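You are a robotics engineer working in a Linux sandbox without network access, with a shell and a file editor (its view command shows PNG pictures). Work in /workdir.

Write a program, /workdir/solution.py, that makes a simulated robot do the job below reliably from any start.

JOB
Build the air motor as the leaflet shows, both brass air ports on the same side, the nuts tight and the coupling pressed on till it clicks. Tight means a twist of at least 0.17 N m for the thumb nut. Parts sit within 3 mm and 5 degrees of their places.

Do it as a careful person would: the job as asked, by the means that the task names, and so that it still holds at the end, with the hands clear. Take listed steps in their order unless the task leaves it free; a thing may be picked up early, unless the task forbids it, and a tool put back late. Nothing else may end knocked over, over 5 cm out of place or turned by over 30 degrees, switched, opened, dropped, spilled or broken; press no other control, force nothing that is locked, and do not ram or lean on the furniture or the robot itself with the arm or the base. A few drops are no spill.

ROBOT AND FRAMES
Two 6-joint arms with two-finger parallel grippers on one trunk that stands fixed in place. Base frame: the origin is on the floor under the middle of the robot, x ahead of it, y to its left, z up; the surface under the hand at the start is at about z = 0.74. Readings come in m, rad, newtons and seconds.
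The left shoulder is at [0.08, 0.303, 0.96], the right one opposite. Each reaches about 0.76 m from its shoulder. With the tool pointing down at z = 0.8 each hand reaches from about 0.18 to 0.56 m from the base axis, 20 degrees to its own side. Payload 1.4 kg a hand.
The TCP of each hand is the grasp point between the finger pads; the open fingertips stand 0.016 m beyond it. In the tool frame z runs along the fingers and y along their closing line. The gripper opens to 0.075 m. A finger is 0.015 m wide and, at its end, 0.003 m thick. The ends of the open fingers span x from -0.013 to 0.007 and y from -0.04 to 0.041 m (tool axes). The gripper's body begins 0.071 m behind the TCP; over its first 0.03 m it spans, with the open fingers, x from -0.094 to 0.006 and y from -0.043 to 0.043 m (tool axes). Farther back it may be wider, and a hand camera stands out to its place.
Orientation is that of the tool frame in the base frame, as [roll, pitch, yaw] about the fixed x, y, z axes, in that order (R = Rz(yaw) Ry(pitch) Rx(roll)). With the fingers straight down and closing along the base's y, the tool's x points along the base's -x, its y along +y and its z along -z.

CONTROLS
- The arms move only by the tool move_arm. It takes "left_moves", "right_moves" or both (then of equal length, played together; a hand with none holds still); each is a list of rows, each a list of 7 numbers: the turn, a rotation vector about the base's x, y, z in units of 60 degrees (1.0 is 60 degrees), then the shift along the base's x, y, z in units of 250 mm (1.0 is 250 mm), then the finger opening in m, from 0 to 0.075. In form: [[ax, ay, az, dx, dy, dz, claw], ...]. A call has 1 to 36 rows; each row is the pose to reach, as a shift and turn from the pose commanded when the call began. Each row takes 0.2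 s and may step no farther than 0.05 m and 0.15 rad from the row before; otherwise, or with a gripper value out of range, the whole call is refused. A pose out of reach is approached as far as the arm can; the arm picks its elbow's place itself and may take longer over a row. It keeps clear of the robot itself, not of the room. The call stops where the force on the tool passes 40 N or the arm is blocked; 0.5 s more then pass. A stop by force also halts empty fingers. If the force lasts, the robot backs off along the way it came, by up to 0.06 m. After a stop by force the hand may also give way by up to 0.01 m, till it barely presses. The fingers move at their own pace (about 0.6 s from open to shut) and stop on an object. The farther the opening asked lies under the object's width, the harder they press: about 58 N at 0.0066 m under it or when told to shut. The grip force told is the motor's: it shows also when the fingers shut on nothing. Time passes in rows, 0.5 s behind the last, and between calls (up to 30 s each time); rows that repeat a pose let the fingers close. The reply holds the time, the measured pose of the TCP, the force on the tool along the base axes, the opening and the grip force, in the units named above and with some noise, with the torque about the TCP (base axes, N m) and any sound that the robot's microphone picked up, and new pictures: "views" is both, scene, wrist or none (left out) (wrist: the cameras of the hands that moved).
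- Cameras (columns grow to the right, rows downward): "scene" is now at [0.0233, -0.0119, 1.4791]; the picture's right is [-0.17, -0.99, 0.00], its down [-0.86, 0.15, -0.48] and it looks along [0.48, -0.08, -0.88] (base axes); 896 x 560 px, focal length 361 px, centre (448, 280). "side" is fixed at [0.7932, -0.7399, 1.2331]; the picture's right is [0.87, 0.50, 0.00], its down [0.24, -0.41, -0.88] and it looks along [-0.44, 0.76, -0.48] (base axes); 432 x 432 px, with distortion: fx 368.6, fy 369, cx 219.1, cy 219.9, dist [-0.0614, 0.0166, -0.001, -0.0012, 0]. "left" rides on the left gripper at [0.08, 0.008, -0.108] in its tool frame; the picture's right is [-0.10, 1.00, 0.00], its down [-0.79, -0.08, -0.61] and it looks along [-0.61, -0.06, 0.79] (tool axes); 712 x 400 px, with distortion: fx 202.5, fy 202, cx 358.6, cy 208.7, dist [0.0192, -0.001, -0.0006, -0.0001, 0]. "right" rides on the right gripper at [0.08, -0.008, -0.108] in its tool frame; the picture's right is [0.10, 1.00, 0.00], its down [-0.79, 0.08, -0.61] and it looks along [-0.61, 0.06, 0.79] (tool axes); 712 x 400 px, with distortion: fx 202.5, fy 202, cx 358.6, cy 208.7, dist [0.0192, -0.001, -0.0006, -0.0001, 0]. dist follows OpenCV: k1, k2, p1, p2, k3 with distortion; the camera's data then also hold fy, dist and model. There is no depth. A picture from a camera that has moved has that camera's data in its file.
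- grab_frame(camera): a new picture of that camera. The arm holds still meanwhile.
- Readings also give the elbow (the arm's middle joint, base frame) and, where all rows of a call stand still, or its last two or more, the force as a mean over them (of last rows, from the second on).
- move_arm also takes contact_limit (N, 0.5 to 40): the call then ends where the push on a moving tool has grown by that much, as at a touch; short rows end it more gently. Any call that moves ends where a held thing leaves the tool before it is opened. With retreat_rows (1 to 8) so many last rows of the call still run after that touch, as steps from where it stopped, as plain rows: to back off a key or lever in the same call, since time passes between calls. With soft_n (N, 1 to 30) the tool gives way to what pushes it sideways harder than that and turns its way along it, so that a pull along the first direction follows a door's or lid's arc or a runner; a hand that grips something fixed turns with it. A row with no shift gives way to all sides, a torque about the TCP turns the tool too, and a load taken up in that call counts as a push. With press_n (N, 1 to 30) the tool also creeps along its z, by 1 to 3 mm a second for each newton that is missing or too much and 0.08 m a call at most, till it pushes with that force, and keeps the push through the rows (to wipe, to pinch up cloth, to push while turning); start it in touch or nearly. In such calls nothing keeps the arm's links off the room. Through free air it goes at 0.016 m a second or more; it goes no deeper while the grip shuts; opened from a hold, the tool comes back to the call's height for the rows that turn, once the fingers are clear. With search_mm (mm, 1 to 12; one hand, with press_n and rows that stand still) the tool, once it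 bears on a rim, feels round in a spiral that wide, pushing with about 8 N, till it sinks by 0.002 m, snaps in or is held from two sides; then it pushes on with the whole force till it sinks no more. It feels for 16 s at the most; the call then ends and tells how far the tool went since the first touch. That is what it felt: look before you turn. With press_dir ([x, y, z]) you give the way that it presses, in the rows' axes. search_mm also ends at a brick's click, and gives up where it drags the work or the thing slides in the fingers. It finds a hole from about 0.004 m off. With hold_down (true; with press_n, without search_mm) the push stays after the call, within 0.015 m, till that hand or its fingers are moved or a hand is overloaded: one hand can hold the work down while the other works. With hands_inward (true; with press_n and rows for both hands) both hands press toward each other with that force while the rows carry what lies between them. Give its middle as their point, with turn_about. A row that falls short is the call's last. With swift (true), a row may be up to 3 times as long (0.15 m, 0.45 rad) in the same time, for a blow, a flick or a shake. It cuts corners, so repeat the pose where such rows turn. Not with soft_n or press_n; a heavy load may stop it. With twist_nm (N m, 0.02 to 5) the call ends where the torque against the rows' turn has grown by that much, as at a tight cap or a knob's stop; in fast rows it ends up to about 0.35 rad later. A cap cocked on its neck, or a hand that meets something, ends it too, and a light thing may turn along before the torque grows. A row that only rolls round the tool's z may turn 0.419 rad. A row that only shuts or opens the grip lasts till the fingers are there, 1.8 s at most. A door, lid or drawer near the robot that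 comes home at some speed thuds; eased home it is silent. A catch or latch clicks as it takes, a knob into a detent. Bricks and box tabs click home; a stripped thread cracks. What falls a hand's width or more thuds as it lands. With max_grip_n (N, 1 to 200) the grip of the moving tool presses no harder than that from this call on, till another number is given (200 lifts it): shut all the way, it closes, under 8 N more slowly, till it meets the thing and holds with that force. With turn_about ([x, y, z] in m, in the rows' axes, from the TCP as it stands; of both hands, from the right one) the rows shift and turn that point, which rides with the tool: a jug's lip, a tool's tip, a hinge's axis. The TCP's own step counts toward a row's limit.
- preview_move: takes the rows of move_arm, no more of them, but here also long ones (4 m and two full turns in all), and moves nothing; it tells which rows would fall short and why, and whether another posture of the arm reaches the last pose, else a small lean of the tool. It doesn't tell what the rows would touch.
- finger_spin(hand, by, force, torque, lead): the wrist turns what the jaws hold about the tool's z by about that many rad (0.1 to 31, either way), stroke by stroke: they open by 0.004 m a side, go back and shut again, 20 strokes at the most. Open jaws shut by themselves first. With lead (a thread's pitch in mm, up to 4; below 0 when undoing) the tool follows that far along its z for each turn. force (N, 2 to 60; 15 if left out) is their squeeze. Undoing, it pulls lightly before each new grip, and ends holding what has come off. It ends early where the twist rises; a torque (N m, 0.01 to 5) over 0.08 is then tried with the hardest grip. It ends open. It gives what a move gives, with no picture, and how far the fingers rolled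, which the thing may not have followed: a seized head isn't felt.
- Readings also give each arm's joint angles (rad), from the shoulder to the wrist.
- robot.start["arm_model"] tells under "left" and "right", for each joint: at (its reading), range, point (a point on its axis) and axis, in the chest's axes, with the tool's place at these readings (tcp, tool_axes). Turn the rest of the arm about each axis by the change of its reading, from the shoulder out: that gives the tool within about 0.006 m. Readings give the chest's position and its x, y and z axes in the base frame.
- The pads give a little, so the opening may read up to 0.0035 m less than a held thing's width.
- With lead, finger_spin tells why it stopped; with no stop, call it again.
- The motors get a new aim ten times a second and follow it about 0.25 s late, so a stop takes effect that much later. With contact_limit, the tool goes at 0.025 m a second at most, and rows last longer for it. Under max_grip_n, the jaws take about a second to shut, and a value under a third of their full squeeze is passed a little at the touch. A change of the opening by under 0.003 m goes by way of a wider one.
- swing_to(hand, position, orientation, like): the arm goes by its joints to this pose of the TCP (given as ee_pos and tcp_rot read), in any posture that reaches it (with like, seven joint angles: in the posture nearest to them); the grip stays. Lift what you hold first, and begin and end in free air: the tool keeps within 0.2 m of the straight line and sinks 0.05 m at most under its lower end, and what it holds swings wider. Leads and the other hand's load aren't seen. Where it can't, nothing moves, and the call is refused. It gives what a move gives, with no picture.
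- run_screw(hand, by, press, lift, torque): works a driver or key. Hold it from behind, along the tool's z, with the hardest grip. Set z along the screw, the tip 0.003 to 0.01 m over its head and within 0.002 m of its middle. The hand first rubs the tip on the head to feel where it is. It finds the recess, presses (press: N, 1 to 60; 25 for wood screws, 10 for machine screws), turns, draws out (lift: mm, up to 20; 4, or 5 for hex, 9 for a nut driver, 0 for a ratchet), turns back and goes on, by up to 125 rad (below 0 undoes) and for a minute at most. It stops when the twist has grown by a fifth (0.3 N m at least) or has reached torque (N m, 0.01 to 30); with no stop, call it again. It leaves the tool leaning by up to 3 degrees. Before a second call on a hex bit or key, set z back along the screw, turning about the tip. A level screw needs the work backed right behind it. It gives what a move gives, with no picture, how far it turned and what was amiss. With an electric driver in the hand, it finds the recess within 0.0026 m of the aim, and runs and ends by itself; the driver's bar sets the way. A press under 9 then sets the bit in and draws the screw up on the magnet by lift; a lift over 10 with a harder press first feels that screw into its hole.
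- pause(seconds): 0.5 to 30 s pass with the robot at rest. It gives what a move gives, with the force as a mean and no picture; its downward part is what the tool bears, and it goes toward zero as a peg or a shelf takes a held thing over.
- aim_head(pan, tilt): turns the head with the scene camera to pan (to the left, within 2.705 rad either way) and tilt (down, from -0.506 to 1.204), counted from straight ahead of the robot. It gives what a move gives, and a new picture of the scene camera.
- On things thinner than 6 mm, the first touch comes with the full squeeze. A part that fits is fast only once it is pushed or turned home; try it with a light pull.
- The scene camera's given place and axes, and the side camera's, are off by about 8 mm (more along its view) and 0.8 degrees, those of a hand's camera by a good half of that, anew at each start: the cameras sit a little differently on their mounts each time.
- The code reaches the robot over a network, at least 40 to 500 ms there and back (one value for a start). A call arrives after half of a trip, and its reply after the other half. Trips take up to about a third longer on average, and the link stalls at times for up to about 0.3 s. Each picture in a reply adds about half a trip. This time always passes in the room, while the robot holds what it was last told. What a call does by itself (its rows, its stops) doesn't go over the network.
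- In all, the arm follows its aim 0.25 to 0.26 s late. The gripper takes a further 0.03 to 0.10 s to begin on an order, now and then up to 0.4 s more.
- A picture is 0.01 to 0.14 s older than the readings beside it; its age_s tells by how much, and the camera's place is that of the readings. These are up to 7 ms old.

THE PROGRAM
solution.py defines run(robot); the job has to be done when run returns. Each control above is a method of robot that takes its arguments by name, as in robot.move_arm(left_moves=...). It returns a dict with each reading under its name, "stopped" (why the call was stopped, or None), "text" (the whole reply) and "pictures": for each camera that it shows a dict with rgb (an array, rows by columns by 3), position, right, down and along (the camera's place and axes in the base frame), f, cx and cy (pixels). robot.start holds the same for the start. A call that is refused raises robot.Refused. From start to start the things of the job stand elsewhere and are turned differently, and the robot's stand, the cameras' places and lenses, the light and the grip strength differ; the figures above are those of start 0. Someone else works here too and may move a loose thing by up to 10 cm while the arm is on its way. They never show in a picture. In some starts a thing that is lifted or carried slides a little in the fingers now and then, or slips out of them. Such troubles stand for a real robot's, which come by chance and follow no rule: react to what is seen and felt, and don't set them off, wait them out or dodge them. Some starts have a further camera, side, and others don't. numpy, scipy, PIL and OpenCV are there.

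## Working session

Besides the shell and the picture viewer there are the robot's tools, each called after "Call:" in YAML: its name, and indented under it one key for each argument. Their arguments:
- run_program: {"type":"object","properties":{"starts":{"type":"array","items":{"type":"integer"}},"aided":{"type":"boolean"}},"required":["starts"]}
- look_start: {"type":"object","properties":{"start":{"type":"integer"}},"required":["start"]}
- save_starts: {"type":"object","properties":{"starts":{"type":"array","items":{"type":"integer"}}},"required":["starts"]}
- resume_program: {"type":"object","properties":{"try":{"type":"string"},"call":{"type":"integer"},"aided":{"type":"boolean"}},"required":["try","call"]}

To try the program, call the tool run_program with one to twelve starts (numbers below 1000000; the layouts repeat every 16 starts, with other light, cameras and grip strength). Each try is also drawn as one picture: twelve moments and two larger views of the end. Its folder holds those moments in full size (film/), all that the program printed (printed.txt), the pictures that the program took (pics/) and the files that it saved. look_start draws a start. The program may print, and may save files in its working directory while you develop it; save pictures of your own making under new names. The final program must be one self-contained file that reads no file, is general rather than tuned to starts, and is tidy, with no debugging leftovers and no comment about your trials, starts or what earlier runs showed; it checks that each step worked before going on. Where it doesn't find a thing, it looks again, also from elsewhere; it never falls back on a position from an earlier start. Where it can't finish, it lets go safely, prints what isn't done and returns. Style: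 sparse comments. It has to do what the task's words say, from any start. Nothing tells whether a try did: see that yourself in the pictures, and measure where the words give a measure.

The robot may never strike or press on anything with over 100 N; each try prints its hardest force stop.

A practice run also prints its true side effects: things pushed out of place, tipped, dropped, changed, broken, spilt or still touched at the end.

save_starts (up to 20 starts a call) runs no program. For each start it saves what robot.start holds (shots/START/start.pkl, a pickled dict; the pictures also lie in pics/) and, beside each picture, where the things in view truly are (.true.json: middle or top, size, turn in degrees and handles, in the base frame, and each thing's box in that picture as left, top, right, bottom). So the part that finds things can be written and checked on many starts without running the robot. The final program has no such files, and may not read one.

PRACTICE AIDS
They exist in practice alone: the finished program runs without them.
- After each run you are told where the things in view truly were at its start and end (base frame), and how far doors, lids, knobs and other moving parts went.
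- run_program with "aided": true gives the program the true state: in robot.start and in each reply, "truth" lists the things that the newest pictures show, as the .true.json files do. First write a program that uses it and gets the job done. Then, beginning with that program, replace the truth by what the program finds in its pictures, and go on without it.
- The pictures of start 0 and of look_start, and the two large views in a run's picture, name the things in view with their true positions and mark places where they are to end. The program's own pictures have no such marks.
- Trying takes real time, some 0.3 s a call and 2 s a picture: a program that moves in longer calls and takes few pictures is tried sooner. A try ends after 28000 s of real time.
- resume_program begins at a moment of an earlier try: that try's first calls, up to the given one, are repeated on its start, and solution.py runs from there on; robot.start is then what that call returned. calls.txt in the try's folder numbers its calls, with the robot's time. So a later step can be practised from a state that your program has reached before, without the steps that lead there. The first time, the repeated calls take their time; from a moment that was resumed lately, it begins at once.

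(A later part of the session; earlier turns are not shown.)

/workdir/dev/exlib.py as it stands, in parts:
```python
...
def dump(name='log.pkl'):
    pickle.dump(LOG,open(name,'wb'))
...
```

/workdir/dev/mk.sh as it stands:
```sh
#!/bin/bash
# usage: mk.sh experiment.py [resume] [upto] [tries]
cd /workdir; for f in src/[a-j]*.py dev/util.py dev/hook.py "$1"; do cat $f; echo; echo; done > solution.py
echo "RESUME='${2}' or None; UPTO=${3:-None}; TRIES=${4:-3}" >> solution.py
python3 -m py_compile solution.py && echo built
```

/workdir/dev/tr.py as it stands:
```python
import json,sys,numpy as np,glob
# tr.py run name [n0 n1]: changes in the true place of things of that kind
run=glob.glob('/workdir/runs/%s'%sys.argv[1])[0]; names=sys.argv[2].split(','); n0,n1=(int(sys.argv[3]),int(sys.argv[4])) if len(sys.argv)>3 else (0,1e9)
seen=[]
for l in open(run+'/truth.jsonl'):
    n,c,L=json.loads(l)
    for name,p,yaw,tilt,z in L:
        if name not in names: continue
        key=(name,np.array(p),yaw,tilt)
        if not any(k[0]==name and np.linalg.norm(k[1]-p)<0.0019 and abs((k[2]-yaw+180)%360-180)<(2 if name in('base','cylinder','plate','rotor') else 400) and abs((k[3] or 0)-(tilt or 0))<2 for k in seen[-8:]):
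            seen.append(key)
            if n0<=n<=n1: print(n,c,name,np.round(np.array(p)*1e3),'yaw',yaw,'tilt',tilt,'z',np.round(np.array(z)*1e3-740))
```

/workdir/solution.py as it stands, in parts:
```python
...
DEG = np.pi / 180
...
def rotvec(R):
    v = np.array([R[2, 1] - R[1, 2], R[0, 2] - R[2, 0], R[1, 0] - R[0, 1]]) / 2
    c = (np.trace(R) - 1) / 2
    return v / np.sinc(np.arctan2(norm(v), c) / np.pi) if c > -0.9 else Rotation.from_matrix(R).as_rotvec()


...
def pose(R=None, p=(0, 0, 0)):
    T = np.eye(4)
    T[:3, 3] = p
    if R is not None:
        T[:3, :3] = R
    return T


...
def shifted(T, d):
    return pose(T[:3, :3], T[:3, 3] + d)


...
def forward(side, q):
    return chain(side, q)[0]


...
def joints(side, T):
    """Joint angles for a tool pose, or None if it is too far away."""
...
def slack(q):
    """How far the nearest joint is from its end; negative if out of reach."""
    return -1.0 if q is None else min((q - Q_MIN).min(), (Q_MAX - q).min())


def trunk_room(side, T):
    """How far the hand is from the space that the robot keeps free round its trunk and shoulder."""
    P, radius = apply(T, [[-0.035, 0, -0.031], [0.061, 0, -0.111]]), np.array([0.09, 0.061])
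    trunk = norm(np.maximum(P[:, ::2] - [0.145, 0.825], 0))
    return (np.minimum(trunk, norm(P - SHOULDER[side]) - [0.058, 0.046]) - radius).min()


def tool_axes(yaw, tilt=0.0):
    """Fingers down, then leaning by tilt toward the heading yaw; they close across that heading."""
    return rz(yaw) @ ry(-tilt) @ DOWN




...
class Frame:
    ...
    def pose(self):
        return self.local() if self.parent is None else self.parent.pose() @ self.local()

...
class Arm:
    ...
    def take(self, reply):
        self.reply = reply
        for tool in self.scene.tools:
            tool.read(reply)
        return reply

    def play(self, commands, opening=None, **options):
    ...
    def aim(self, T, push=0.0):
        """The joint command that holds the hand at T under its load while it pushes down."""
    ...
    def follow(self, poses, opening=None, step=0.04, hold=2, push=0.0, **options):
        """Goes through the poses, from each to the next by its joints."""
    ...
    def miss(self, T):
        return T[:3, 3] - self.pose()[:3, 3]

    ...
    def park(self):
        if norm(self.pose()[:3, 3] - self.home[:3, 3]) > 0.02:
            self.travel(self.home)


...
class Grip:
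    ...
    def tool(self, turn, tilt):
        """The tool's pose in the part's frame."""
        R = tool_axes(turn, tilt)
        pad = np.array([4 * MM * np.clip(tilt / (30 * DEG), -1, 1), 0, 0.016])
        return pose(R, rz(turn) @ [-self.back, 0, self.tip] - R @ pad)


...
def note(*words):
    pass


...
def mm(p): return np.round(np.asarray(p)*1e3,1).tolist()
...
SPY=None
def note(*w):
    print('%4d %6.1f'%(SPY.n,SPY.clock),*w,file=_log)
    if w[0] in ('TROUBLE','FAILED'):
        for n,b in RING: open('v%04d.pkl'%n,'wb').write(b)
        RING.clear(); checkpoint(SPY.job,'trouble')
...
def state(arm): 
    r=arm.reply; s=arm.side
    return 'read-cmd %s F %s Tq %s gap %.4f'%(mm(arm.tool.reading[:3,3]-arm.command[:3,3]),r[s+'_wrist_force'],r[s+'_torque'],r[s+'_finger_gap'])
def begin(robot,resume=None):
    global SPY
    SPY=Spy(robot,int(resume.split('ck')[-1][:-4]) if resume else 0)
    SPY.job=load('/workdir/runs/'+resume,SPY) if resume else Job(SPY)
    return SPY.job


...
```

```bash
cd /workdir; awk '$1>=69 && $1<=84' runs/033_start21/dev.log | cut -c1-290;python3 dev/tr.py 033_start21 bearing 60 200;  awk '$1>=132 && $1<=143' runs/033_start21/dev.log | grep -v look| cut -c1-200;
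```

```text
  70  144.3   lined up [0.8, -1.1, 1.0] read-cmd [-1.3, 0.5, 0.3] F [0.3, -1.1, 0.3] Tq [-0.01, -0.02, 0.01] gap 0.0249
  71  146.2   lower bearing 4.0 [0.4, 0.1, 5.6] read-cmd [-0.8, -0.3, 2.4] F [-0.6, 1.4, 1.0] Tq [0.03, -0.04, 0.03] gap 0.0249
  78  157.3   press [0.3, 0.9, -6.0] read-cmd [8.1, -6.5, 22.6] F [0.5, -1.7, 8.9] Tq [0.01, 0.05, -0.01] gap 0.0159
  82  161.7   look l 0.7s base* 0.69/0.53/2 bear* 0.65/0.36/4 nut 0.81/0.88/0 vane 0.69/0.42/3 vane 0.87/0.71/1  | dbea [0.2, -1.2, 2.8, 1.2, 1.0, -0.1] Ebe[1.3, -5.6, -1.1] z9-24 t15 Eba[1.2, -5.5, 0.0] z0-82 y-1
  82  161.7 INSPECT bearing True [0.0, 0.3, 2.9] yaw -179.9 lean 1.6
  82  161.7 CHECKPOINT 82 after the lower bearing
  82  161.7 STEP the cylinder
  82  161.7 PICK cylinder left 0.86 [309.9, 400.3, 771.8] yaw 139.2 lean 179.6 [339.7, -0.5, 788.0] yaw -123.4 lean 179.9
  84  168.1   look l 0.4s cyli* 0.74/0.73/1  | dcyl [-0.2, 0.1, -0.3, 0.0, 0.0, -0.1] Ecy[6.8, -4.2, -0.2] z0-40 y-1
60 126.4 bearing [526. 345. 773.] yaw -90.0 tilt 0 z [29. 37.]
61 128.0 bearing [524. 345. 792.] yaw -90.0 tilt 0 z [48. 56.]
63 134.0 bearing [338.   5. 837.] yaw 180.0 tilt 1 z [ 93. 101.]
65 137.2 bearing [339.   4. 780.] yaw 180.0 tilt 0 z [36. 44.]
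66 138.7 bearing [339.   5. 771.] yaw 180.0 tilt 0 z [27. 35.]
67 140.1 bearing [339.   4. 767.] yaw 180.0 tilt 0 z [23. 31.]
69 142.9 bearing [338.   7. 762.] yaw 180.0 tilt 0 z [18. 26.]
70 144.3 bearing [521. 436. 760.] yaw -100.0 tilt 0 z [16. 24.]
71 146.2 bearing [339.   5. 759.] yaw 180.0 tilt 0 z [15. 23.]
73 148.6 bearing [338.   5. 757.] yaw 178.0 tilt 17 z [ 8. 25.]
79 158.6 bearing [338.   5. 756.] yaw 178.0 tilt 15 z [ 9. 24.]
140 274.9 bearing [338.   5. 756.] yaw 178.0 tilt 13 z [10. 23.]
141 277.6 bearing [338.   5. 756.] yaw 179.0 tilt 10 z [10. 23.]
178 347.2 bearing [338.   5. 752.] yaw 179.0 tilt 0 z [ 8. 16.]
 134  256.5   lined up [0.3, 0.4, 0.2] read-cmd [0.1, 1.4, -4.3] F [0.3, -0.5, -1.6] Tq [-0.01, 0.04, -0.02] gap 0.0093
 135  258.5   lower rotor 33.0 [-1.6, -0.0, 33.3] read-cmd [0.1, 1.0, -3.8] F [0.3, 0.2, -1.7] Tq [0.01, 0.01, 0.0] gap 0.0093
 136  260.7   lower rotor 22.0 [-0.4, 0.5, 20.6] read-cmd [-0.4, 1.7, -5.6] F [-0.8, 1.2, -2.6] Tq [-0.03, 0.0, -0.01] gap 0.0093
 137  262.8   lower rotor 11.0 [-1.9, -0.3, 11.5] read-cmd [0.1, 0.7, -3.6] F [0.5, -0.5, -1.4] Tq [-0.04, 0.01, -0.01] gap 0.0093
 138  264.8   lower rotor 4.0 [-0.7, -0.5, 8.8] read-cmd [0.1, 2.1, 0.7] F [0.1, 0.0, -0.1] Tq [0.01, 0.07, -0.01] gap 0.0093
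 139  269.9   wiggle 2.0 [-0.4, -1.0, 7.8] read-cmd [1.6, -0.1, 2.6] F [0.4, -0.3, 2.2] Tq [0.07, 0.02, -0.06] gap 0.0093
 140  274.9   wiggle 4.0 [-0.2, -0.9, 7.5] read-cmd [1.7, -0.2, 2.3] F [0.4, -0.6, 0.9] Tq [0.03, 0.0, -0.05] gap 0.0093
 140  274.9 TROUBLE the rotor sticks
 140  274.9 CHECKPOINT 140 trouble
```

```bash
cd /workdir; grep -h "swing_to" runs/009_start1/solution.py | head -3; cat > dev/t30.py <<'E'
def run(robot):
    job=begin(robot); arm=job.left; rng=np.random.default_rng(int(os.getcwd().split('start')[-1]) if 'start' in os.getcwd() else 0); out=[]
    r=robot.grab_frame(camera='left'); note('grab keys',list(r), r['text'][:300])
    arm.park(); note('home',state(arm))
    # a row that falls short
    T=arm.command; far=[shifted(T,[0,0,0.04*(i+1)]) for i in range(6)]
    r=arm.play(far+far[-1:]*2); note('far',state(arm),r['text'][-400:])
    arm.command=arm.tool.reading
    arm.follow([arm.home],hold=4); note('back',state(arm), mm(arm.miss(arm.home)))
    for k in range(2):
        G=forward('left',arm.aim(arm.home)); t0=SPY.clock
        r=arm.take(SPY.swing_to(hand='left',position=G[:3,3].tolist(),orientation=Rotation.from_matrix(G[:3,:3]).as_euler('xyz').tolist()))
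        arm.command=G; note('swing',SPY.clock-t0,state(arm),r['text'][-300:])
        for d in ([0.03,0.02,0.03],[-0.03,-0.02,-0.03],[0,0,0.02],[0,0,-0.02]):
            arm.follow([shifted(arm.home,d)],hold=3); arm.follow([arm.home],hold=3); note('  wob',state(arm))
    while len(out)<400:
        T=pose(tool_axes(rng.uniform(-100,70)*DEG,rng.uniform(0,64)*DEG),[rng.uniform(0.22,0.37),rng.uniform(-0.07,0.25),rng.uniform(0.77,0.88)])
        q=joints('left',T)
        if slack(q)<0.03 or not -0.012<trunk_room('left',T)<0.035: continue
        row=[*(rotvec(T[:3,:3]@arm.command[:3,:3].T)/(60*DEG)).tolist(),*((T[:3,3]-arm.command[:3,3])/0.25).tolist(),0.01]
        try: t=robot.preview_move(left_moves=[row])['text']
        except robot.Refused as e: t='REF '+str(e)
        out.append((T,q,t))
    pickle.dump(out,open('prev.pkl','wb'))
E
dev/mk.sh dev/t30.py
```

```text
    r=arm.take(arm.robot.swing_to(hand=s,position=T[:3,3].tolist(),orientation=Rotation.from_matrix(T[:3,:3]).as_euler('xyz').tolist())); note(r['text']); arm.command=T; note('swing',state(arm))
built
```

Call:
run_program:
  starts: [10,3]
  aided: true

```text
start 10: the program ran to its end; ended at 71 s after 422 calls; force stops 0; side effects: none; picture: runs/034_start10/film.png
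truly, at the start (base frame, m): motor base middle [0.415, 0.008, 0.781], turned -118.0 degrees; motor cylinder middle [0.325, 0.196, 0.76], turned -126.0 degrees; slotted rotor middle [0.487, 0.294, 0.779], turned -174.0 degrees; end plate middle [0.461, 0.124, 0.747], turned -92.0 degrees; ball bearing middle [0.354, 0.389, 0.76], turned -40.0 degrees; ball bearing middle [0.41, 0.332, 0.77], turned -45.0 degrees; fibre vane middle [0.615, 0.12, 0.765], turned 45.0 degrees; fibre vane middle [0.643, 0.092, 0.765], turned 45.0 degrees; fibre vane middle [0.672, 0.063, 0.765], turned 45.0 degrees; fibre vane middle [0.7, 0.035, 0.765], turned 45.0 degrees; thumb nut middle [0.561, -0.199, 0.753], turned -33.0 degrees; thumb nut middle [0.634, 0.186, 0.753], turned -35.0 degrees; drive coupling middle [0.42, 0.217, 0.756], turned 22.0 degrees; leaflet middle [0.633, 0.397, 0.873], turned -44.0 degrees
truly, at the end (base frame, m): motor base middle [0.415, 0.008, 0.781], turned -118.0 degrees; motor cylinder middle [0.325, 0.196, 0.76], turned -126.0 degrees; slotted rotor middle [0.487, 0.294, 0.779], turned -174.0 degrees; end plate middle [0.461, 0.124, 0.747], turned -92.0 degrees; ball bearing middle [0.354, 0.389, 0.76], turned -40.0 degrees; ball bearing middle [0.41, 0.332, 0.77], turned -45.0 degrees; fibre vane middle [0.615, 0.12, 0.765], turned 45.0 degrees; fibre vane middle [0.643, 0.092, 0.765], turned 45.0 degrees; fibre vane middle [0.672, 0.063, 0.765], turned 45.0 degrees; fibre vane middle [0.7, 0.035, 0.765], turned 45.0 degrees; thumb nut middle [0.561, -0.199, 0.753], turned -33.0 degrees; thumb nut middle [0.634, 0.186, 0.753], turned -35.0 degrees; drive coupling middle [0.42, 0.217, 0.756], turned 22.0 degrees; leaflet middle [0.633, 0.397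, 0.873], turned -44.0 degrees

start 3: the program ran to its end; ended at 183 s after 422 calls; force stops 0; side effects: none; picture: runs/034_start3/film.png
truly, at the start (base frame, m): motor base middle [0.469, 0.176, 0.781], turned -123.0 degrees; motor cylinder middle [0.357, 0.1, 0.76], turned 72.0 degrees; slotted rotor middle [0.384, 0.301, 0.779], turned 124.0 degrees; end plate middle [0.501, -0.305, 0.747], turned -34.0 degrees; ball bearing middle [0.569, 0.261, 0.765], turned -87.0 degrees; ball bearing middle [0.575, 0.195, 0.77], turned -90.0 degrees; fibre vane middle [0.57, -0.1, 0.765], turned 0.0 degrees; fibre vane middle [0.57, -0.14, 0.765], turned 0.0 degrees; fibre vane middle [0.57, -0.18, 0.765], turned 0.0 degrees; fibre vane middle [0.57, -0.22, 0.765], turned 0.0 degrees; thumb nut middle [0.411, -0.13, 0.753], turned 176.0 degrees; thumb nut middle [0.505, -0.138, 0.753], turned -20.0 degrees; drive coupling middle [0.759, 0.297, 0.756], turned 156.0 degrees
truly, at the end (base frame, m): motor base middle [0.469, 0.176, 0.781], turned -123.0 degrees; motor cylinder middle [0.357, 0.1, 0.76], turned 72.0 degrees; slotted rotor middle [0.384, 0.301, 0.779], turned 124.0 degrees; end plate middle [0.501, -0.305, 0.747], turned -34.0 degrees; ball bearing middle [0.569, 0.261, 0.765], turned -87.0 degrees; ball bearing middle [0.575, 0.195, 0.77], turned -90.0 degrees; fibre vane middle [0.57, -0.1, 0.765], turned 0.0 degrees; fibre vane middle [0.57, -0.14, 0.765], turned 0.0 degrees; fibre vane middle [0.57, -0.18, 0.765], turned 0.0 degrees; fibre vane middle [0.57, -0.22, 0.765], turned 0.0 degrees; thumb nut middle [0.411, -0.13, 0.753], turned 176.0 degrees; thumb nut middle [0.505, -0.138, 0.753], turned -20.0 degrees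; drive coupling middle [0.759, 0.297, 0.756], turned 156.0 degrees
```

```bash
cd /workdir; wc -l src/*; ls dev; cat runs/034_start10/dev.log | head -60; cat dev/t30.py
```

```text
   176 src/a_geom.py
   221 src/b_shapes.py
   218 src/c_vision.py
   115 src/d_filter.py
   212 src/e_scene.py
    90 src/e_sweep.py
   213 src/f_arm.py
    82 src/g_grasp.py
   163 src/h_bench.py
   177 src/i_hands.py
   406 src/j_job.py
    17 src/k_run.py
  2090 total
ba0.py
ba1.py
bl0.py
col0.py
common.py
crops.py
ed.py
err1.py
err2.py
err3.py
ex1.py
ex2.py
ex3.py
exlib.py
fake.py
fing0.py
fing1.py
fr0.py
fr1.py
fr2.py
full.py
hook.py
kin0.py
lg.sh
mk.sh
models0.py
mont.py
mv.py
parts_dim.py
pl0.py
q1.py
q2.py
q3.py
q4.py
q5.py
rect.py
sd0.py
sd1.py
sd2.py
slam0.py
t1.py
t10.py
t11.py
t12.py
t13.py
t14.py
t15.py
t16.py
t17.py
t18.py
t2.py
t20.py
t21.py
t3.py
t30.py
t4.py
t5.py
t6.py
t7.py
t8.py
t9.py
tlib.py
tr.py
util.py
vis0.py
   0    0.0 grab keys ['stopped', 'text', 'taken', 'truth', 'pictures'] taken
   1    3.1 home read-cmd [0.8, 0.7, -0.3] F [0.8, -0.2, 0.9] Tq [0.05, 0.04, 0.01] gap 0.0749
   2    4.3   <move_arm> ['left hand out of reach, approached as far as the arm can: row 3 (row 3: joint 4 at its end (1 is at the shoulder); short by 0.036 m and 0.0 rad)']
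   2    4.3 far read-cmd [-2.3, -1.1, -156.4] F [-1.5, -1.9, -2.1] Tq [0.02, 0.02, 0.03] gap 0.0749 1.1, -0.2, 0.5]
right_torque: [0.02, 0.02, -0.01]
right_finger_gap: 0.0751
right_finger_force: 0.1
right_joint angles: [0.754, 0.262, 0.0, 1.536, 1.346, 1.573, 0.75]
right_elbow: [0.1269, -0.2378, 1.2176]
left joints allow a turn about the tool's z of: [0.873, -2.094]
chest position: [-0.0, 0.0001, 0.96]
chest axes: [[1.0, 0.0, 0.0], [0.0, 1.0, 0.0], [0.0, 0.0, 1.0]]
head pan, tilt: [0.288, 1.018]
   3    6.3 back read-cmd [1.0, 0.7, 1.0] F [1.2, -0.4, 0.5] Tq [0.03, 0.03, 0.0] gap 0.0749 [-1.0, -0.7, -1.0]
   4    7.1 swing 0.7999999999999998 read-cmd [-0.1, 0.3, 0.2] F [1.0, 0.5, 1.3] Tq [0.02, 0.01, 0.0] gap 0.0749  0.02, -0.01]
right_finger_gap: 0.0751
right_finger_force: 0.0
right_joint angles: [0.754, 0.262, 0.0, 1.536, 1.346, 1.573, 0.75]
right_elbow: [0.1269, -0.2378, 1.2176]
chest position: [-0.0, 0.0001, 0.96]
chest axes: [[1.0, 0.0, 0.0], [0.0, 1.0, 0.0], [0.0, 0.0, 1.0]]
head pan, tilt: [0.288, 1.018]
   6   10.3   wob read-cmd [-0.4, -0.9, -0.6] F [0.3, 0.0, -0.1] Tq [-0.01, -0.01, -0.02] gap 0.0749
   8   13.5   wob read-cmd [-0.8, -0.6, -0.7] F [-1.4, -0.9, -1.5] Tq [0.02, 0.0, 0.02] gap 0.0749
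  10   16.4   wob read-cmd [-0.2, -0.9, 1.2] F [-0.4, 0.7, 0.9] Tq [0.01, 0.02, 0.02] gap 0.0749
  12   19.2   wob read-cmd [0.5, -0.1, -1.2] F [-0.3, 0.0, -0.1] Tq [-0.01, -0.01, 0.02] gap 0.0749
  13   20.0 swing 0.8000000000000007 read-cmd [0.6, -0.1, -1.1] F [0.3, 0.6, 0.1] Tq [0.01, 0.02, 0.04] gap 0.0749 1, 0.0, 0.03]
right_finger_gap: 0.0751
right_finger_force: 0.2
right_joint angles: [0.754, 0.262, 0.0, 1.536, 1.346, 1.573, 0.75]
right_elbow: [0.1269, -0.2378, 1.2176]
chest position: [-0.0, 0.0001, 0.96]
chest axes: [[1.0, 0.0, 0.0], [0.0, 1.0, 0.0], [0.0, 0.0, 1.0]]
head pan, tilt: [0.288, 1.018]
  15   23.2   wob read-cmd [1.3, 1.1, 1.7] F [1.4, 1.4, 0.5] Tq [-0.06, 0.02, -0.01] gap 0.0749
  17   26.4   wob read-cmd [-1.1, -0.5, 0.1] F [-1.5, -1.1, -0.3] Tq [0.03, 0.01, 0.0] gap 0.0749
  19   29.3   wob read-cmd [-0.4, -1.1, 0.5] F [-0.6, 0.5, 0.5] Tq [-0.02, 0.03, -0.04] gap 0.0749
  21   32.2   wob read-cmd [-0.3, -1.5, -1.6] F [-0.6, -0.3, -0.9] Tq [0.0, 0.0, -0.01] gap 0.0749
def run(robot):
    job=begin(robot); arm=job.left; rng=np.random.default_rng(int(os.getcwd().split('start')[-1]) if 'start' in os.getcwd() else 0); out=[]
    r=robot.grab_frame(camera='left'); note('grab keys',list(r), r['text'][:300])
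    arm.park(); note('home',state(arm))
    # a row that falls short
    T=arm.command; far=[shifted(T,[0,0,0.04*(i+1)]) for i in range(6)]
    r=arm.play(far+far[-1:]*2); note('far',state(arm),r['text'][-400:])
    arm.command=arm.tool.reading
    arm.follow([arm.home],hold=4); note('back',state(arm), mm(arm.miss(arm.home)))
    for k in range(2):
        G=forward('left',arm.aim(arm.home)); t0=SPY.clock
        r=arm.take(SPY.swing_to(hand='left',position=G[:3,3].tolist(),orientation=Rotation.from_matrix(G[:3,:3]).as_euler('xyz').tolist()))
        arm.command=G; note('swing',SPY.clock-t0,state(arm),r['text'][-300:])
        for d in ([0.03,0.02,0.03],[-0.03,-0.02,-0.03],[0,0,0.02],[0,0,-0.02]):
            arm.follow([shifted(arm.home,d)],hold=3); arm.follow([arm.home],hold=3); note('  wob',state(arm))
    while len(out)<400:
        T=pose(tool_axes(rng.uniform(-100,70)*DEG,rng.uniform(0,64)*DEG),[rng.uniform(0.22,0.37),rng.uniform(-0.07,0.25),rng.uniform(0.77,0.88)])
        q=joints('left',T)
        if slack(q)<0.03 or not -0.012<trunk_room('left',T)<0.035: continue
        row=[*(rotvec(T[:3,:3]@arm.command[:3,:3].T)/(60*DEG)).tolist(),*((T[:3,3]-arm.command[:3,3])/0.25).tolist(),0.01]
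        try: t=robot.preview_move(left_moves=[row])['text']
        except robot.Refused as e: t='REF '+str(e)
        out.append((T,q,t))
    pickle.dump(out,open('prev.pkl','wb'))
```

```bash
cd /workdir; cat src/a_geom.py src/b_shapes.py
```

```text
"""Builds the air motor with two arms.

Every part is a small edge model. One Kalman filter holds the errors of both arms, the camera mounts
and the poses of all parts, and is corrected by fitting the models to the pictures.
"""
import cv2
import numpy as np
from scipy.spatial import ConvexHull
from scipy.spatial.transform import Rotation

MM = 1e-3
DEG = np.pi / 180
TABLE = 0.74
UP = np.array([0.0, 0.0, 1.0])
DOWN = np.diag([-1.0, 1.0, -1.0])


# ---------------------------------------------------------------- poses

def rot(v):
    return cv2.Rodrigues(np.asarray(v, float))[0]


def rotvec(R):
    v = np.array([R[2, 1] - R[1, 2], R[0, 2] - R[2, 0], R[1, 0] - R[0, 1]]) / 2
    c = (np.trace(R) - 1) / 2
    return v / np.sinc(np.arctan2(norm(v), c) / np.pi) if c > -0.9 else Rotation.from_matrix(R).as_rotvec()


def rx(a):
    return rot([a, 0, 0])


def ry(a):
    return rot([0, a, 0])


def rz(a):
    return rot([0, 0, a])


def pose(R=None, p=(0, 0, 0)):
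    T = np.eye(4)
    T[:3, 3] = p
    if R is not None:
        T[:3, :3] = R
    return T


def inv(T):
    return pose(T[:3, :3].T, -T[:3, :3].T @ T[:3, 3])


def apply(T, P):
    return np.asarray(P) @ T[:3, :3].T + T[:3, 3]


def shifted(T, d):
    return pose(T[:3, :3], T[:3, 3] + d)


def nudge(T, d):
    return T @ pose(rot(d[3:]), d[:3])


def twist(A, B):
    D = inv(A) @ B
    return np.r_[D[:3, 3], rotvec(D[:3, :3])]


def blend(A, B, t):
    return nudge(A, t * twist(A, B))


def adjoint(T):
    A = np.zeros((6, 6))
    A[:3, :3] = A[3:, 3:] = T[:3, :3]
    A[:3, 3:] = np.cross(T[:3, 3], T[:3, :3].T).T
    return A


def norm(v):
    return np.linalg.norm(v, axis=-1)


def unit(v):
    return v / np.maximum(norm(v), 1e-12)[..., None]


def wrap(a, period=2 * np.pi):
    return (a + period / 2) % period - period / 2


def heading(T):
    return np.arctan2(T[1, 0], T[0, 0])


def lean(T):
    return np.arccos(np.clip(T[2, 2], -1, 1))


def ramp(x, lo, hi):
    return np.clip((x - lo) / (hi - lo), 0, 1)


def spread(mm, deg):
    """Standard deviations of a pose; each argument is one number or three."""
    return np.r_[np.broadcast_to(mm, 3) * MM, np.broadcast_to(deg, 3) * DEG]


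# ---------------------------------------------------------------- arm kinematics

SHOULDER = {"left": np.array([0.06, 0.3, 0.96]), "right": np.array([0.06, -0.3, 0.96])}
UPPER, FORE, WRIST, HAND = 0.264, np.array([0.245, 0, 0.06]), 0.074, np.array([0.044, 0, 0.1663])
CRANK = np.arctan2(FORE[2], FORE[0])
Q_MIN = np.array([-2.5, -1.536, CRANK + 0.12, -1.536, -1.536, -2.059])
Q_MAX = np.array([2.5, 2.059, 3.054, 1.536, 1.536, 2.059])


def chain(side, q):
    """Tool pose, and a point on and the direction of each joint axis."""
    A = rz(q[0])
    shoulder = SHOULDER[side] + 0.02 * A[:, 0]
    elbow = shoulder + A @ ry(q[1]) @ [0, 0, UPPER]
    wrist = elbow + A @ ry(q[1] + q[2] - np.pi / 2) @ FORE
    B = A @ ry(q[1] + q[2] + q[3] - np.pi)
    centre = wrist - WRIST * B[:, 2]
    R = B @ rx(q[4]) @ rz(q[5]) @ DOWN
    points = np.array([SHOULDER[side], shoulder, elbow, wrist, centre, centre])
    axes = np.array([UP, A[:, 1], A[:, 1], A[:, 1], B[:, 0], -R[:, 2]])
    return pose(R, centre + R @ HAND), points, axes


def forward(side, q):
    return chain(side, q)[0]


def jacobian(side, q):
    T, points, axes = chain(side, q)
    return np.hstack([np.cross(axes, T[:3, 3] - points) @ T[:3, :3], axes @ T[:3, :3]]).T


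def joints(side, T):
    """Joint angles for a tool pose, or None if it is too far away."""
    W = T[:3, 3] - T[:3, :3] @ HAND - SHOULDER[side]
    turn = np.arctan2(W[1], W[0])
    M = rz(-turn) @ T[:3, :3] @ DOWN
    pitch = np.arctan2(M[0, 2], M[2, 2])
    r, z = np.hypot(W[0], W[1]) - 0.02 + WRIST * np.sin(pitch), W[2] + WRIST * np.cos(pitch)
    fore = np.hypot(FORE[0], FORE[2])
    c = (r * r + z * z - UPPER ** 2 - fore ** 2) / (2 * UPPER * fore)
    if abs(c) > 1:
        return None
    bend = np.arccos(c)
    lift = np.arctan2(r, z) - np.arctan2(fore * np.sin(bend), UPPER + fore * c)
    return np.array([turn, lift, bend + CRANK, pitch + np.pi - lift - bend - CRANK,
                     -np.arcsin(np.clip(M[1, 2], -1, 1)), np.arctan2(M[1, 0], M[1, 1])])


def slack(q):
    """How far the nearest joint is from its end; negative if out of reach."""
    return -1.0 if q is None else min((q - Q_MIN).min(), (Q_MAX - q).min())


def trunk_room(side, T):
    """How far the hand is from the space that the robot keeps free round its trunk and shoulder."""
    P, radius = apply(T, [[-0.035, 0, -0.031], [0.061, 0, -0.111]]), np.array([0.09, 0.061])
    trunk = norm(np.maximum(P[:, ::2] - [0.145, 0.825], 0))
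    return (np.minimum(trunk, norm(P - SHOULDER[side]) - [0.058, 0.046]) - radius).min()


def tool_axes(yaw, tilt=0.0):
    """Fingers down, then leaning by tilt toward the heading yaw; they close across that heading."""
    return rz(yaw) @ ry(-tilt) @ DOWN


# ---------------------------------------------------------------- edge models (sizes in mm)

def hull(discs, step=1.2):
    """Evenly spaced points and normals on the convex hull of discs (x, y, r)."""
    d = np.array(discs, float)
    a = (np.arange(721) + 0.5) * np.pi / 360
    N = np.c_[np.cos(a), np.sin(a)]
    k = (N @ d[:, :2].T + d[:, 2]).argmax(1)
    P = d[k, :2] + N * d[k, 2:]
    s = np.r_[0, np.cumsum(norm(np.diff(P, axis=0)))]
    n = max(12, int(s[-1] / step))
    t = (np.arange(n) + 0.5) * s[-1] / n
    P, N = (np.c_[np.interp(t, s, A[:, 0]), np.interp(t, s, A[:, 1])] for A in (P, N))
    return P, unit(N)


def disc(r, x=0, y=0):
    return [(x, y, r)]


def box(x0, x1, y0, y1, r=0.2):
    return [(x, y, r) for x in (x0 + r, x1 - r) for y in (y0 + r, y1 - r)]


class Solid:
    def blocks(self, P, eye):
        """Which of the lines from the points P to the eye pass through this solid."""
        d = eye - P
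        length = norm(d)
        d = d / length[:, None] + 1e-9
        a, b = (self.low - P) / d, (self.high - P) / d
        t0 = np.maximum(np.minimum(a, b).max(1), 0.8 * MM)
        t1 = np.minimum(np.maximum(a, b).min(1), length - 0.03)
        hit = t1 > t0
        if hit.any():
            t0, t1 = t0[hit, None], t1[hit, None]
            t = t0 + (t1 - t0) * np.linspace(0, 1, int((t1 - t0).max() / (1.5 * MM)) + 2)
            hit[hit] = self.inside(P[hit, None] + d[hit, None] * t[..., None]).any(1)
        return hit


class Shape(Solid):
    """Upright prisms (outline, bottom, top, edge radius) less holes, with painted rings and upright edges."""
    CELL = 0.25
    QUADRANTS = np.array([(-1, -1), (-1, 1), (1, -1), (1, 1)])

    def __init__(self, colour, solids, holes=(), rings=(), creases=(), lumps=(), period=0.0, step=1.2):
        self.colour, self.solids, self.period = colour, solids, period
        filled = [*solids, *lumps]
        rim = np.vstack([hull(p[0])[0] for p in filled])
        self.levels = np.unique([z for p in (*filled, *holes) for z in p[1:3]])
        self.low = np.r_[rim.min(0) - 1.5, self.levels[0]] * MM
        self.high = np.r_[rim.max(0) + 1.5, self.levels[-1]] * MM
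        self.height, self.radius = self.high[2], norm(rim).max() * MM
        self.middle = np.array([0, 0, np.mean(max(solids, key=lambda p: p[0][0][2])[1:3]) * MM])
        self.span = np.hypot(self.radius, max(self.middle[2], self.height - self.middle[2]))
        nx, ny = ((self.high - self.low)[:2] / MM / self.CELL).astype(int) + 1
        self.grid = np.zeros((len(self.levels) + 1, ny, nx), np.uint8)
        for value, group in ((1, filled), (0, holes)):
            for discs, z0, z1, _ in group:
                polygon = np.round((hull(discs, 0.3)[0] - self.low[:2] / MM) / self.CELL * 16).astype(np.int32)
                for i in np.nonzero((self.levels[:-1] >= z0) & (self.levels[1:] <= z1))[0]:
                    cv2.fillPoly(self.grid[i + 1], [polygon], value, shift=4)
        self.core = np.array([cv2.erode(g, np.ones((3, 3), np.uint8)) for g in self.grid])
        self.blobs = [np.array([[x, y, z] for x, y in hull(p[0], 4)[0] for z in p[1:3]]) * MM for p in solids]
        self.skin = np.vstack([self.surface(*p[:3], 2.6 * step) for p in filled]) * MM
        self.corners = self.skin[ConvexHull(self.skin).vertices]

        # Rows: point, normals of the two faces, edge radius, kind (0 hollow, 1 proud, 2 painted).
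        rows = []
        for discs, z0, z1, radius in (*solids, *holes):
            P, N = hull(discs, step)
            N = np.c_[N, np.zeros(len(P))]
            for z in (z0, z1):
                X = np.c_[P, np.full(len(P), z)]
                full = np.array([self.inside((X + 0.5 * a * N + 0.3 * b * UP) * MM, self.grid)
                                 for a, b in self.QUADRANTS]).T
                count, away = full.sum(1), -(full @ self.QUADRANTS)
                rows.append(np.c_[X * MM, N * away[:, :1], UP * away[:, 1:], (count == 1) * radius * MM,
                                  count == 1][count % 2 == 1])
        for discs, z in rings:
            rows.append([[x * MM, y * MM, z * MM, *n, 0, *UP, 0, 2] for (x, y), n in zip(*hull(discs, step))])
        for (x, y), z0, z1, a, b in creases:
            rows.append([[x * MM, y * MM, z * MM, *a, 0, *b, 0, 0.3 * MM, 1] for z in np.arange(z0 + 1, z1, 2.4)])
        self.rims = np.vstack(rows)

    @staticmethod
    def surface(discs, z0, z1, step):
        rim = hull(discs, step)[0]
        middle = rim.mean(0)
        wall = [np.c_[rim, np.full(len(rim), z)] for z in np.linspace(z0, z1, int((z1 - z0) / (1.5 * step)) + 2)]
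        top = [np.c_[middle + k * (rim[::2] - middle), np.full(len(rim[::2]), z1)] for k in (0.35, 0.7)]
        return np.vstack(wall + top)

    def inside(self, P, grid=None):
        grid = self.core if grid is None else grid
        ix, iy = (np.clip(((P[..., k] - self.low[k]) / (MM * self.CELL) + 0.5).astype(int), 0, grid.shape[2 - k] - 1)
                  for k in (0, 1))
        return grid[np.searchsorted(self.levels, P[..., 2] / MM), iy, ix] > 0

    def edges(self, eye):
        """Rows of point, tangent, outward normal and weight for the edges that face the eye."""
        X, A, B, radius, kind = np.split(self.rims, [3, 6, 9, 10], axis=1)
        a, b = (((eye - X) * N).sum(1, keepdims=True) for N in (A, B))
        contour = (kind == 1) & (a * b < 0)
        facing = np.where(kind == 1, (a > 0) | (b > 0), (b > 0) & ((a > 0) | (kind == 2)))
        out = unit(np.where(contour, A * np.abs(b) + B * np.abs(a), A + B))
        weight = facing * np.where(contour | (kind == 2), 1, np.where(kind == 1, 0.35, 0.15))
        rows = [np.hstack([X + radius * (out - A - B), np.cross(A, B), out, weight, X + 0.1 * MM * out])]
        for discs, z0, z1, _ in self.solids:
            d = np.array(discs, float)
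            e = eye[:2] / MM - d[:, :2]
            if (norm(e) < d[:, 2] + 2).any():
                continue
            z = np.linspace(z0 + 1, z1 - 1, max(2, round((z1 - z0) / 1.7)))
            for sign in (-1, 1):
                angle = np.arctan2(e[:, 1], e[:, 0]) + sign * np.arccos(d[:, 2] / norm(e))
                k = (sign * wrap(angle - angle[0])).argmax() if len(d) == 1 else self.outermost(d, angle, eye)
                n = np.array([np.cos(angle[k]), np.sin(angle[k]), 0])
                Q = (np.r_[d[k, :2], 0] + d[k, 2] * n + np.outer(z, UP)) * MM
                real = self.inside(Q - 0.4 * MM * n, self.grid) & ~self.inside(Q + 0.5 * MM * n, self.grid)
                rows.append(np.c_[Q, np.tile(np.r_[UP, n], (len(z), 1)), real, Q + 0.1 * MM * n])
        rows = np.vstack(rows)
        return rows[rows[:, 9] > 0]

    @staticmethod
    def outermost(discs, angle, eye):
        N = np.c_[np.cos(angle), np.sin(angle)]
        return (N @ discs[:, :2].T + discs[:, 2] - (N @ eye[:2] / MM)[:, None]).max(1).argmin()


def block(xs, ys, zs):
    return [(x, y, z) for x in xs for y in ys for z in zs]


class Gripper(Solid):
    """The hand in its tool frame. Finger points are (x, distance from the pad's plane, z)."""
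    INNER = np.array([(6, 0, 16), (-5.8, 0.1, 15.8), (-23.9, 0.3, -6), (-49.3, 2.3, -35), (-70, 3, -58)]) * MM
    OUTER = np.array([(6, 2.9, 16), (7.2, 7, -12.2), (8.8, 18.4, -43.6), (7, 27, -58)]) * MM
    SECTIONS = [block((-6, 6), (0, 3), [16]), block((-29, 7.2), (0, 7), [-12]), block((-52, 8.5), (1, 17), [-38]),
                block((-74, 8.5), (2, 27), [-58]), block((-90, 8.5), (2, 27), [-70])]
    FINGER = [np.array(a + b) * MM for a, b in zip(SECTIONS, SECTIONS[1:])]
    BODY = [np.array(b) * MM for b in (block((-94, 7), (-48, 48), (-66, -101)), block((-84, -4), (-40, 40), (-101, -215)),
                                       np.array(block((-13, 13), (-23, 23), (2, -25))) @ ry(37.7 * DEG) + [80, 0, -108],
                                       block((0, 75), (-16, 16), (-108, -135)))]
    FACES = [np.unique(ConvexHull(piece).equations.round(6), axis=0) for piece in FINGER + BODY]
    colour, middle, span = None, np.array([-0.04, 0, -0.07]), 0.13
    low, high = np.array([-0.097, -0.07, -0.17]), np.array([0.012, 0.07, 0.018])

    def __init__(self):
        self.gap = 0.075

    @classmethod
    def pieces(cls, gap):
        return [(p + [0, gap / 2, 0]) * [1, s, 1] for p in cls.FINGER for s in (-1, 1)] + cls.BODY

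    @classmethod
    def distance(cls, P, gap, fingers=True):
        """How near the points, given in the tool frame, come to the hand."""
        P = P[(np.abs(P - [0, 0, -0.1]) < [0.125, 0.095, 0.145]).all(1)]
        if not len(P):
            return 0.03
        Q = np.c_[P[:, 0], np.abs(P[:, 1]) - gap / 2, P[:, 2]]
        return min(0.03, *(((Q if i < len(cls.FINGER) else P) @ f[:, :3].T + f[:, 3]).max(1).min()
                           for i, f in enumerate(cls.FACES) if fingers or i >= len(cls.FINGER)))

    def inside(self, P):
        x, y, z = P[..., 0], np.abs(P[..., 1]) - self.gap / 2, P[..., 2]
        back = np.interp(-z, -self.INNER[1:, 2], self.INNER[1:, 0])
        front, thick = (np.interp(-z, -self.OUTER[:, 2], self.OUTER[:, k]) for k in (0, 1))
        finger = (z < 0.017) & (x > back - MM) & (x < front + MM) & (y > -0.8 * MM) & (y < thick + MM)
        body = (z < -0.056) & (y < np.maximum(0.029, 0.047 - self.gap / 2)) & ((z > -0.105) | (y < 0.035 - self.gap / 2))
        return finger | body

    def edges(self, eye):
        rows = []
        for sign in (-1, 1):
            for line, out in ((self.INNER, -1), (self.OUTER, 1), (np.array([self.INNER[0], self.OUTER[0]]), 0)):
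                line = line * [1, sign, 1] + [0, sign * self.gap / 2, 0]
                normal = np.array([0, sign * out, 1 - abs(out)])
                if out < 0 and sign * eye[1] > self.gap / 2 - 0.006:
                    continue
                for a, b in zip(line, line[1:]):
                    for t in np.linspace(0.15, 0.85, int(np.clip(norm(b - a) / (1.5 * MM), 2, 10))):
                        p = a + t * (b - a)
                        if p[2] > (-0.045 if out > 0 else -0.022):
                            rows.append([*p, *unit(b - a), *normal, 1 if out else 3, *p])
        return np.array(rows)


def rotor_shape():
    ways = [np.array(u) for u in ((1, 0), (0, 1), (-1, 0), (0, -1))]
    slots = [box(7, 20, -1.8, 1.8), box(-20, -7, -1.8, 1.8), box(-1.8, 1.8, 7, 20), box(-1.8, 1.8, -20, -7)]
    creases = [(17.9 * u + 1.8 * s * u[::-1], 9, 48.2, u, -s * u[::-1]) for u in ways for s in (-1, 1)]
    return Shape("metal", [(disc(4.9), 0, 9, 0.8), (disc(18), 9, 48.2, 0.5), (disc(4.9), 48.2, 77.2, 1)],
                 [(s, 9, 48.2, 0.3) for s in slots], creases=creases, period=np.pi / 2)


LEMON = [(0, 0, 27), (32, 0, 8), (-32, 0, 8)]
STUDS = (-32, 32)
SHAPES = {
    "base": Shape("metal", [(LEMON, 0, 16, 0.6), *((disc(2.9, x), 16, 82, 0.8) for x in STUDS)],
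                  [(disc(13.15), 8, 16, 0.5), (disc(6), 0, 8, 0.3)], lumps=[(box(-5, 5, -30, -26), 3, 13, 0)],
                  period=2 * np.pi),
    "cylinder": Shape("green", [(LEMON, 0, 40, 0.6)],
                      [(disc(20.6, 0, 2), 0, 40, 0.5), *((disc(3.45, x), 0, 40, 0.5) for x in STUDS)],
                      lumps=[(box(-6, 6, -30, -26), 14, 26, 0)], period=2 * np.pi),
    "plate": Shape("dark", [(LEMON, 0, 14, 0.6)],
                   [(disc(13.05), 6, 14, 0.5), (disc(5.7), 0, 6, 0.3), *((disc(3.65, x), 0, 14, 0.5) for x in STUDS)],
                   period=np.pi),
    "rotor": rotor_shape(),
    "nut": Shape("yellow", [(disc(6.9), 0, 14.2, 0.5), (disc(12.1), 14.2, 26, 0.6)], [(disc(3.1), 0, 26, 0.5)]),
    "coupling": Shape("blue", [(disc(10.9), 0, 24.4, 0.6), (disc(7.5), 24.4, 32, 0.6)]),
    "bearing": Shape("red", [(disc(12.8), 0, 8, 0.6)], [(disc(5.4), 0, 8, 0.6)], rings=[(disc(7.1), 8), (disc(11.9), 8)]),
    "vane": Shape("orange", [(box(-5.45, 5.45, -1.5, 1.5, 0.4), 0, 39, 0.4)], period=np.pi),
    "vane rack": Shape("white", [(box(-20, 20, -86, 86, 0.5), 0, 6, 0.5), (box(-11, 11, -72, 72, 0.5), 6, 18, 0.3)],
                       step=2.5, period=np.pi),
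    "bearing rack": Shape("white", [(box(-25, 25, -85, 85, 0.5), 0, 16, 0.5)], [(disc(6, 0, 55), 4, 16, 0.3)],
                          lumps=[(disc(r, 0, y), z0, z1, 0) for y in (-5, -55) for r, z0, z1 in ((6, 16, 26), (4, 26, 32))],
                          step=2.5, period=2 * np.pi),
}
```

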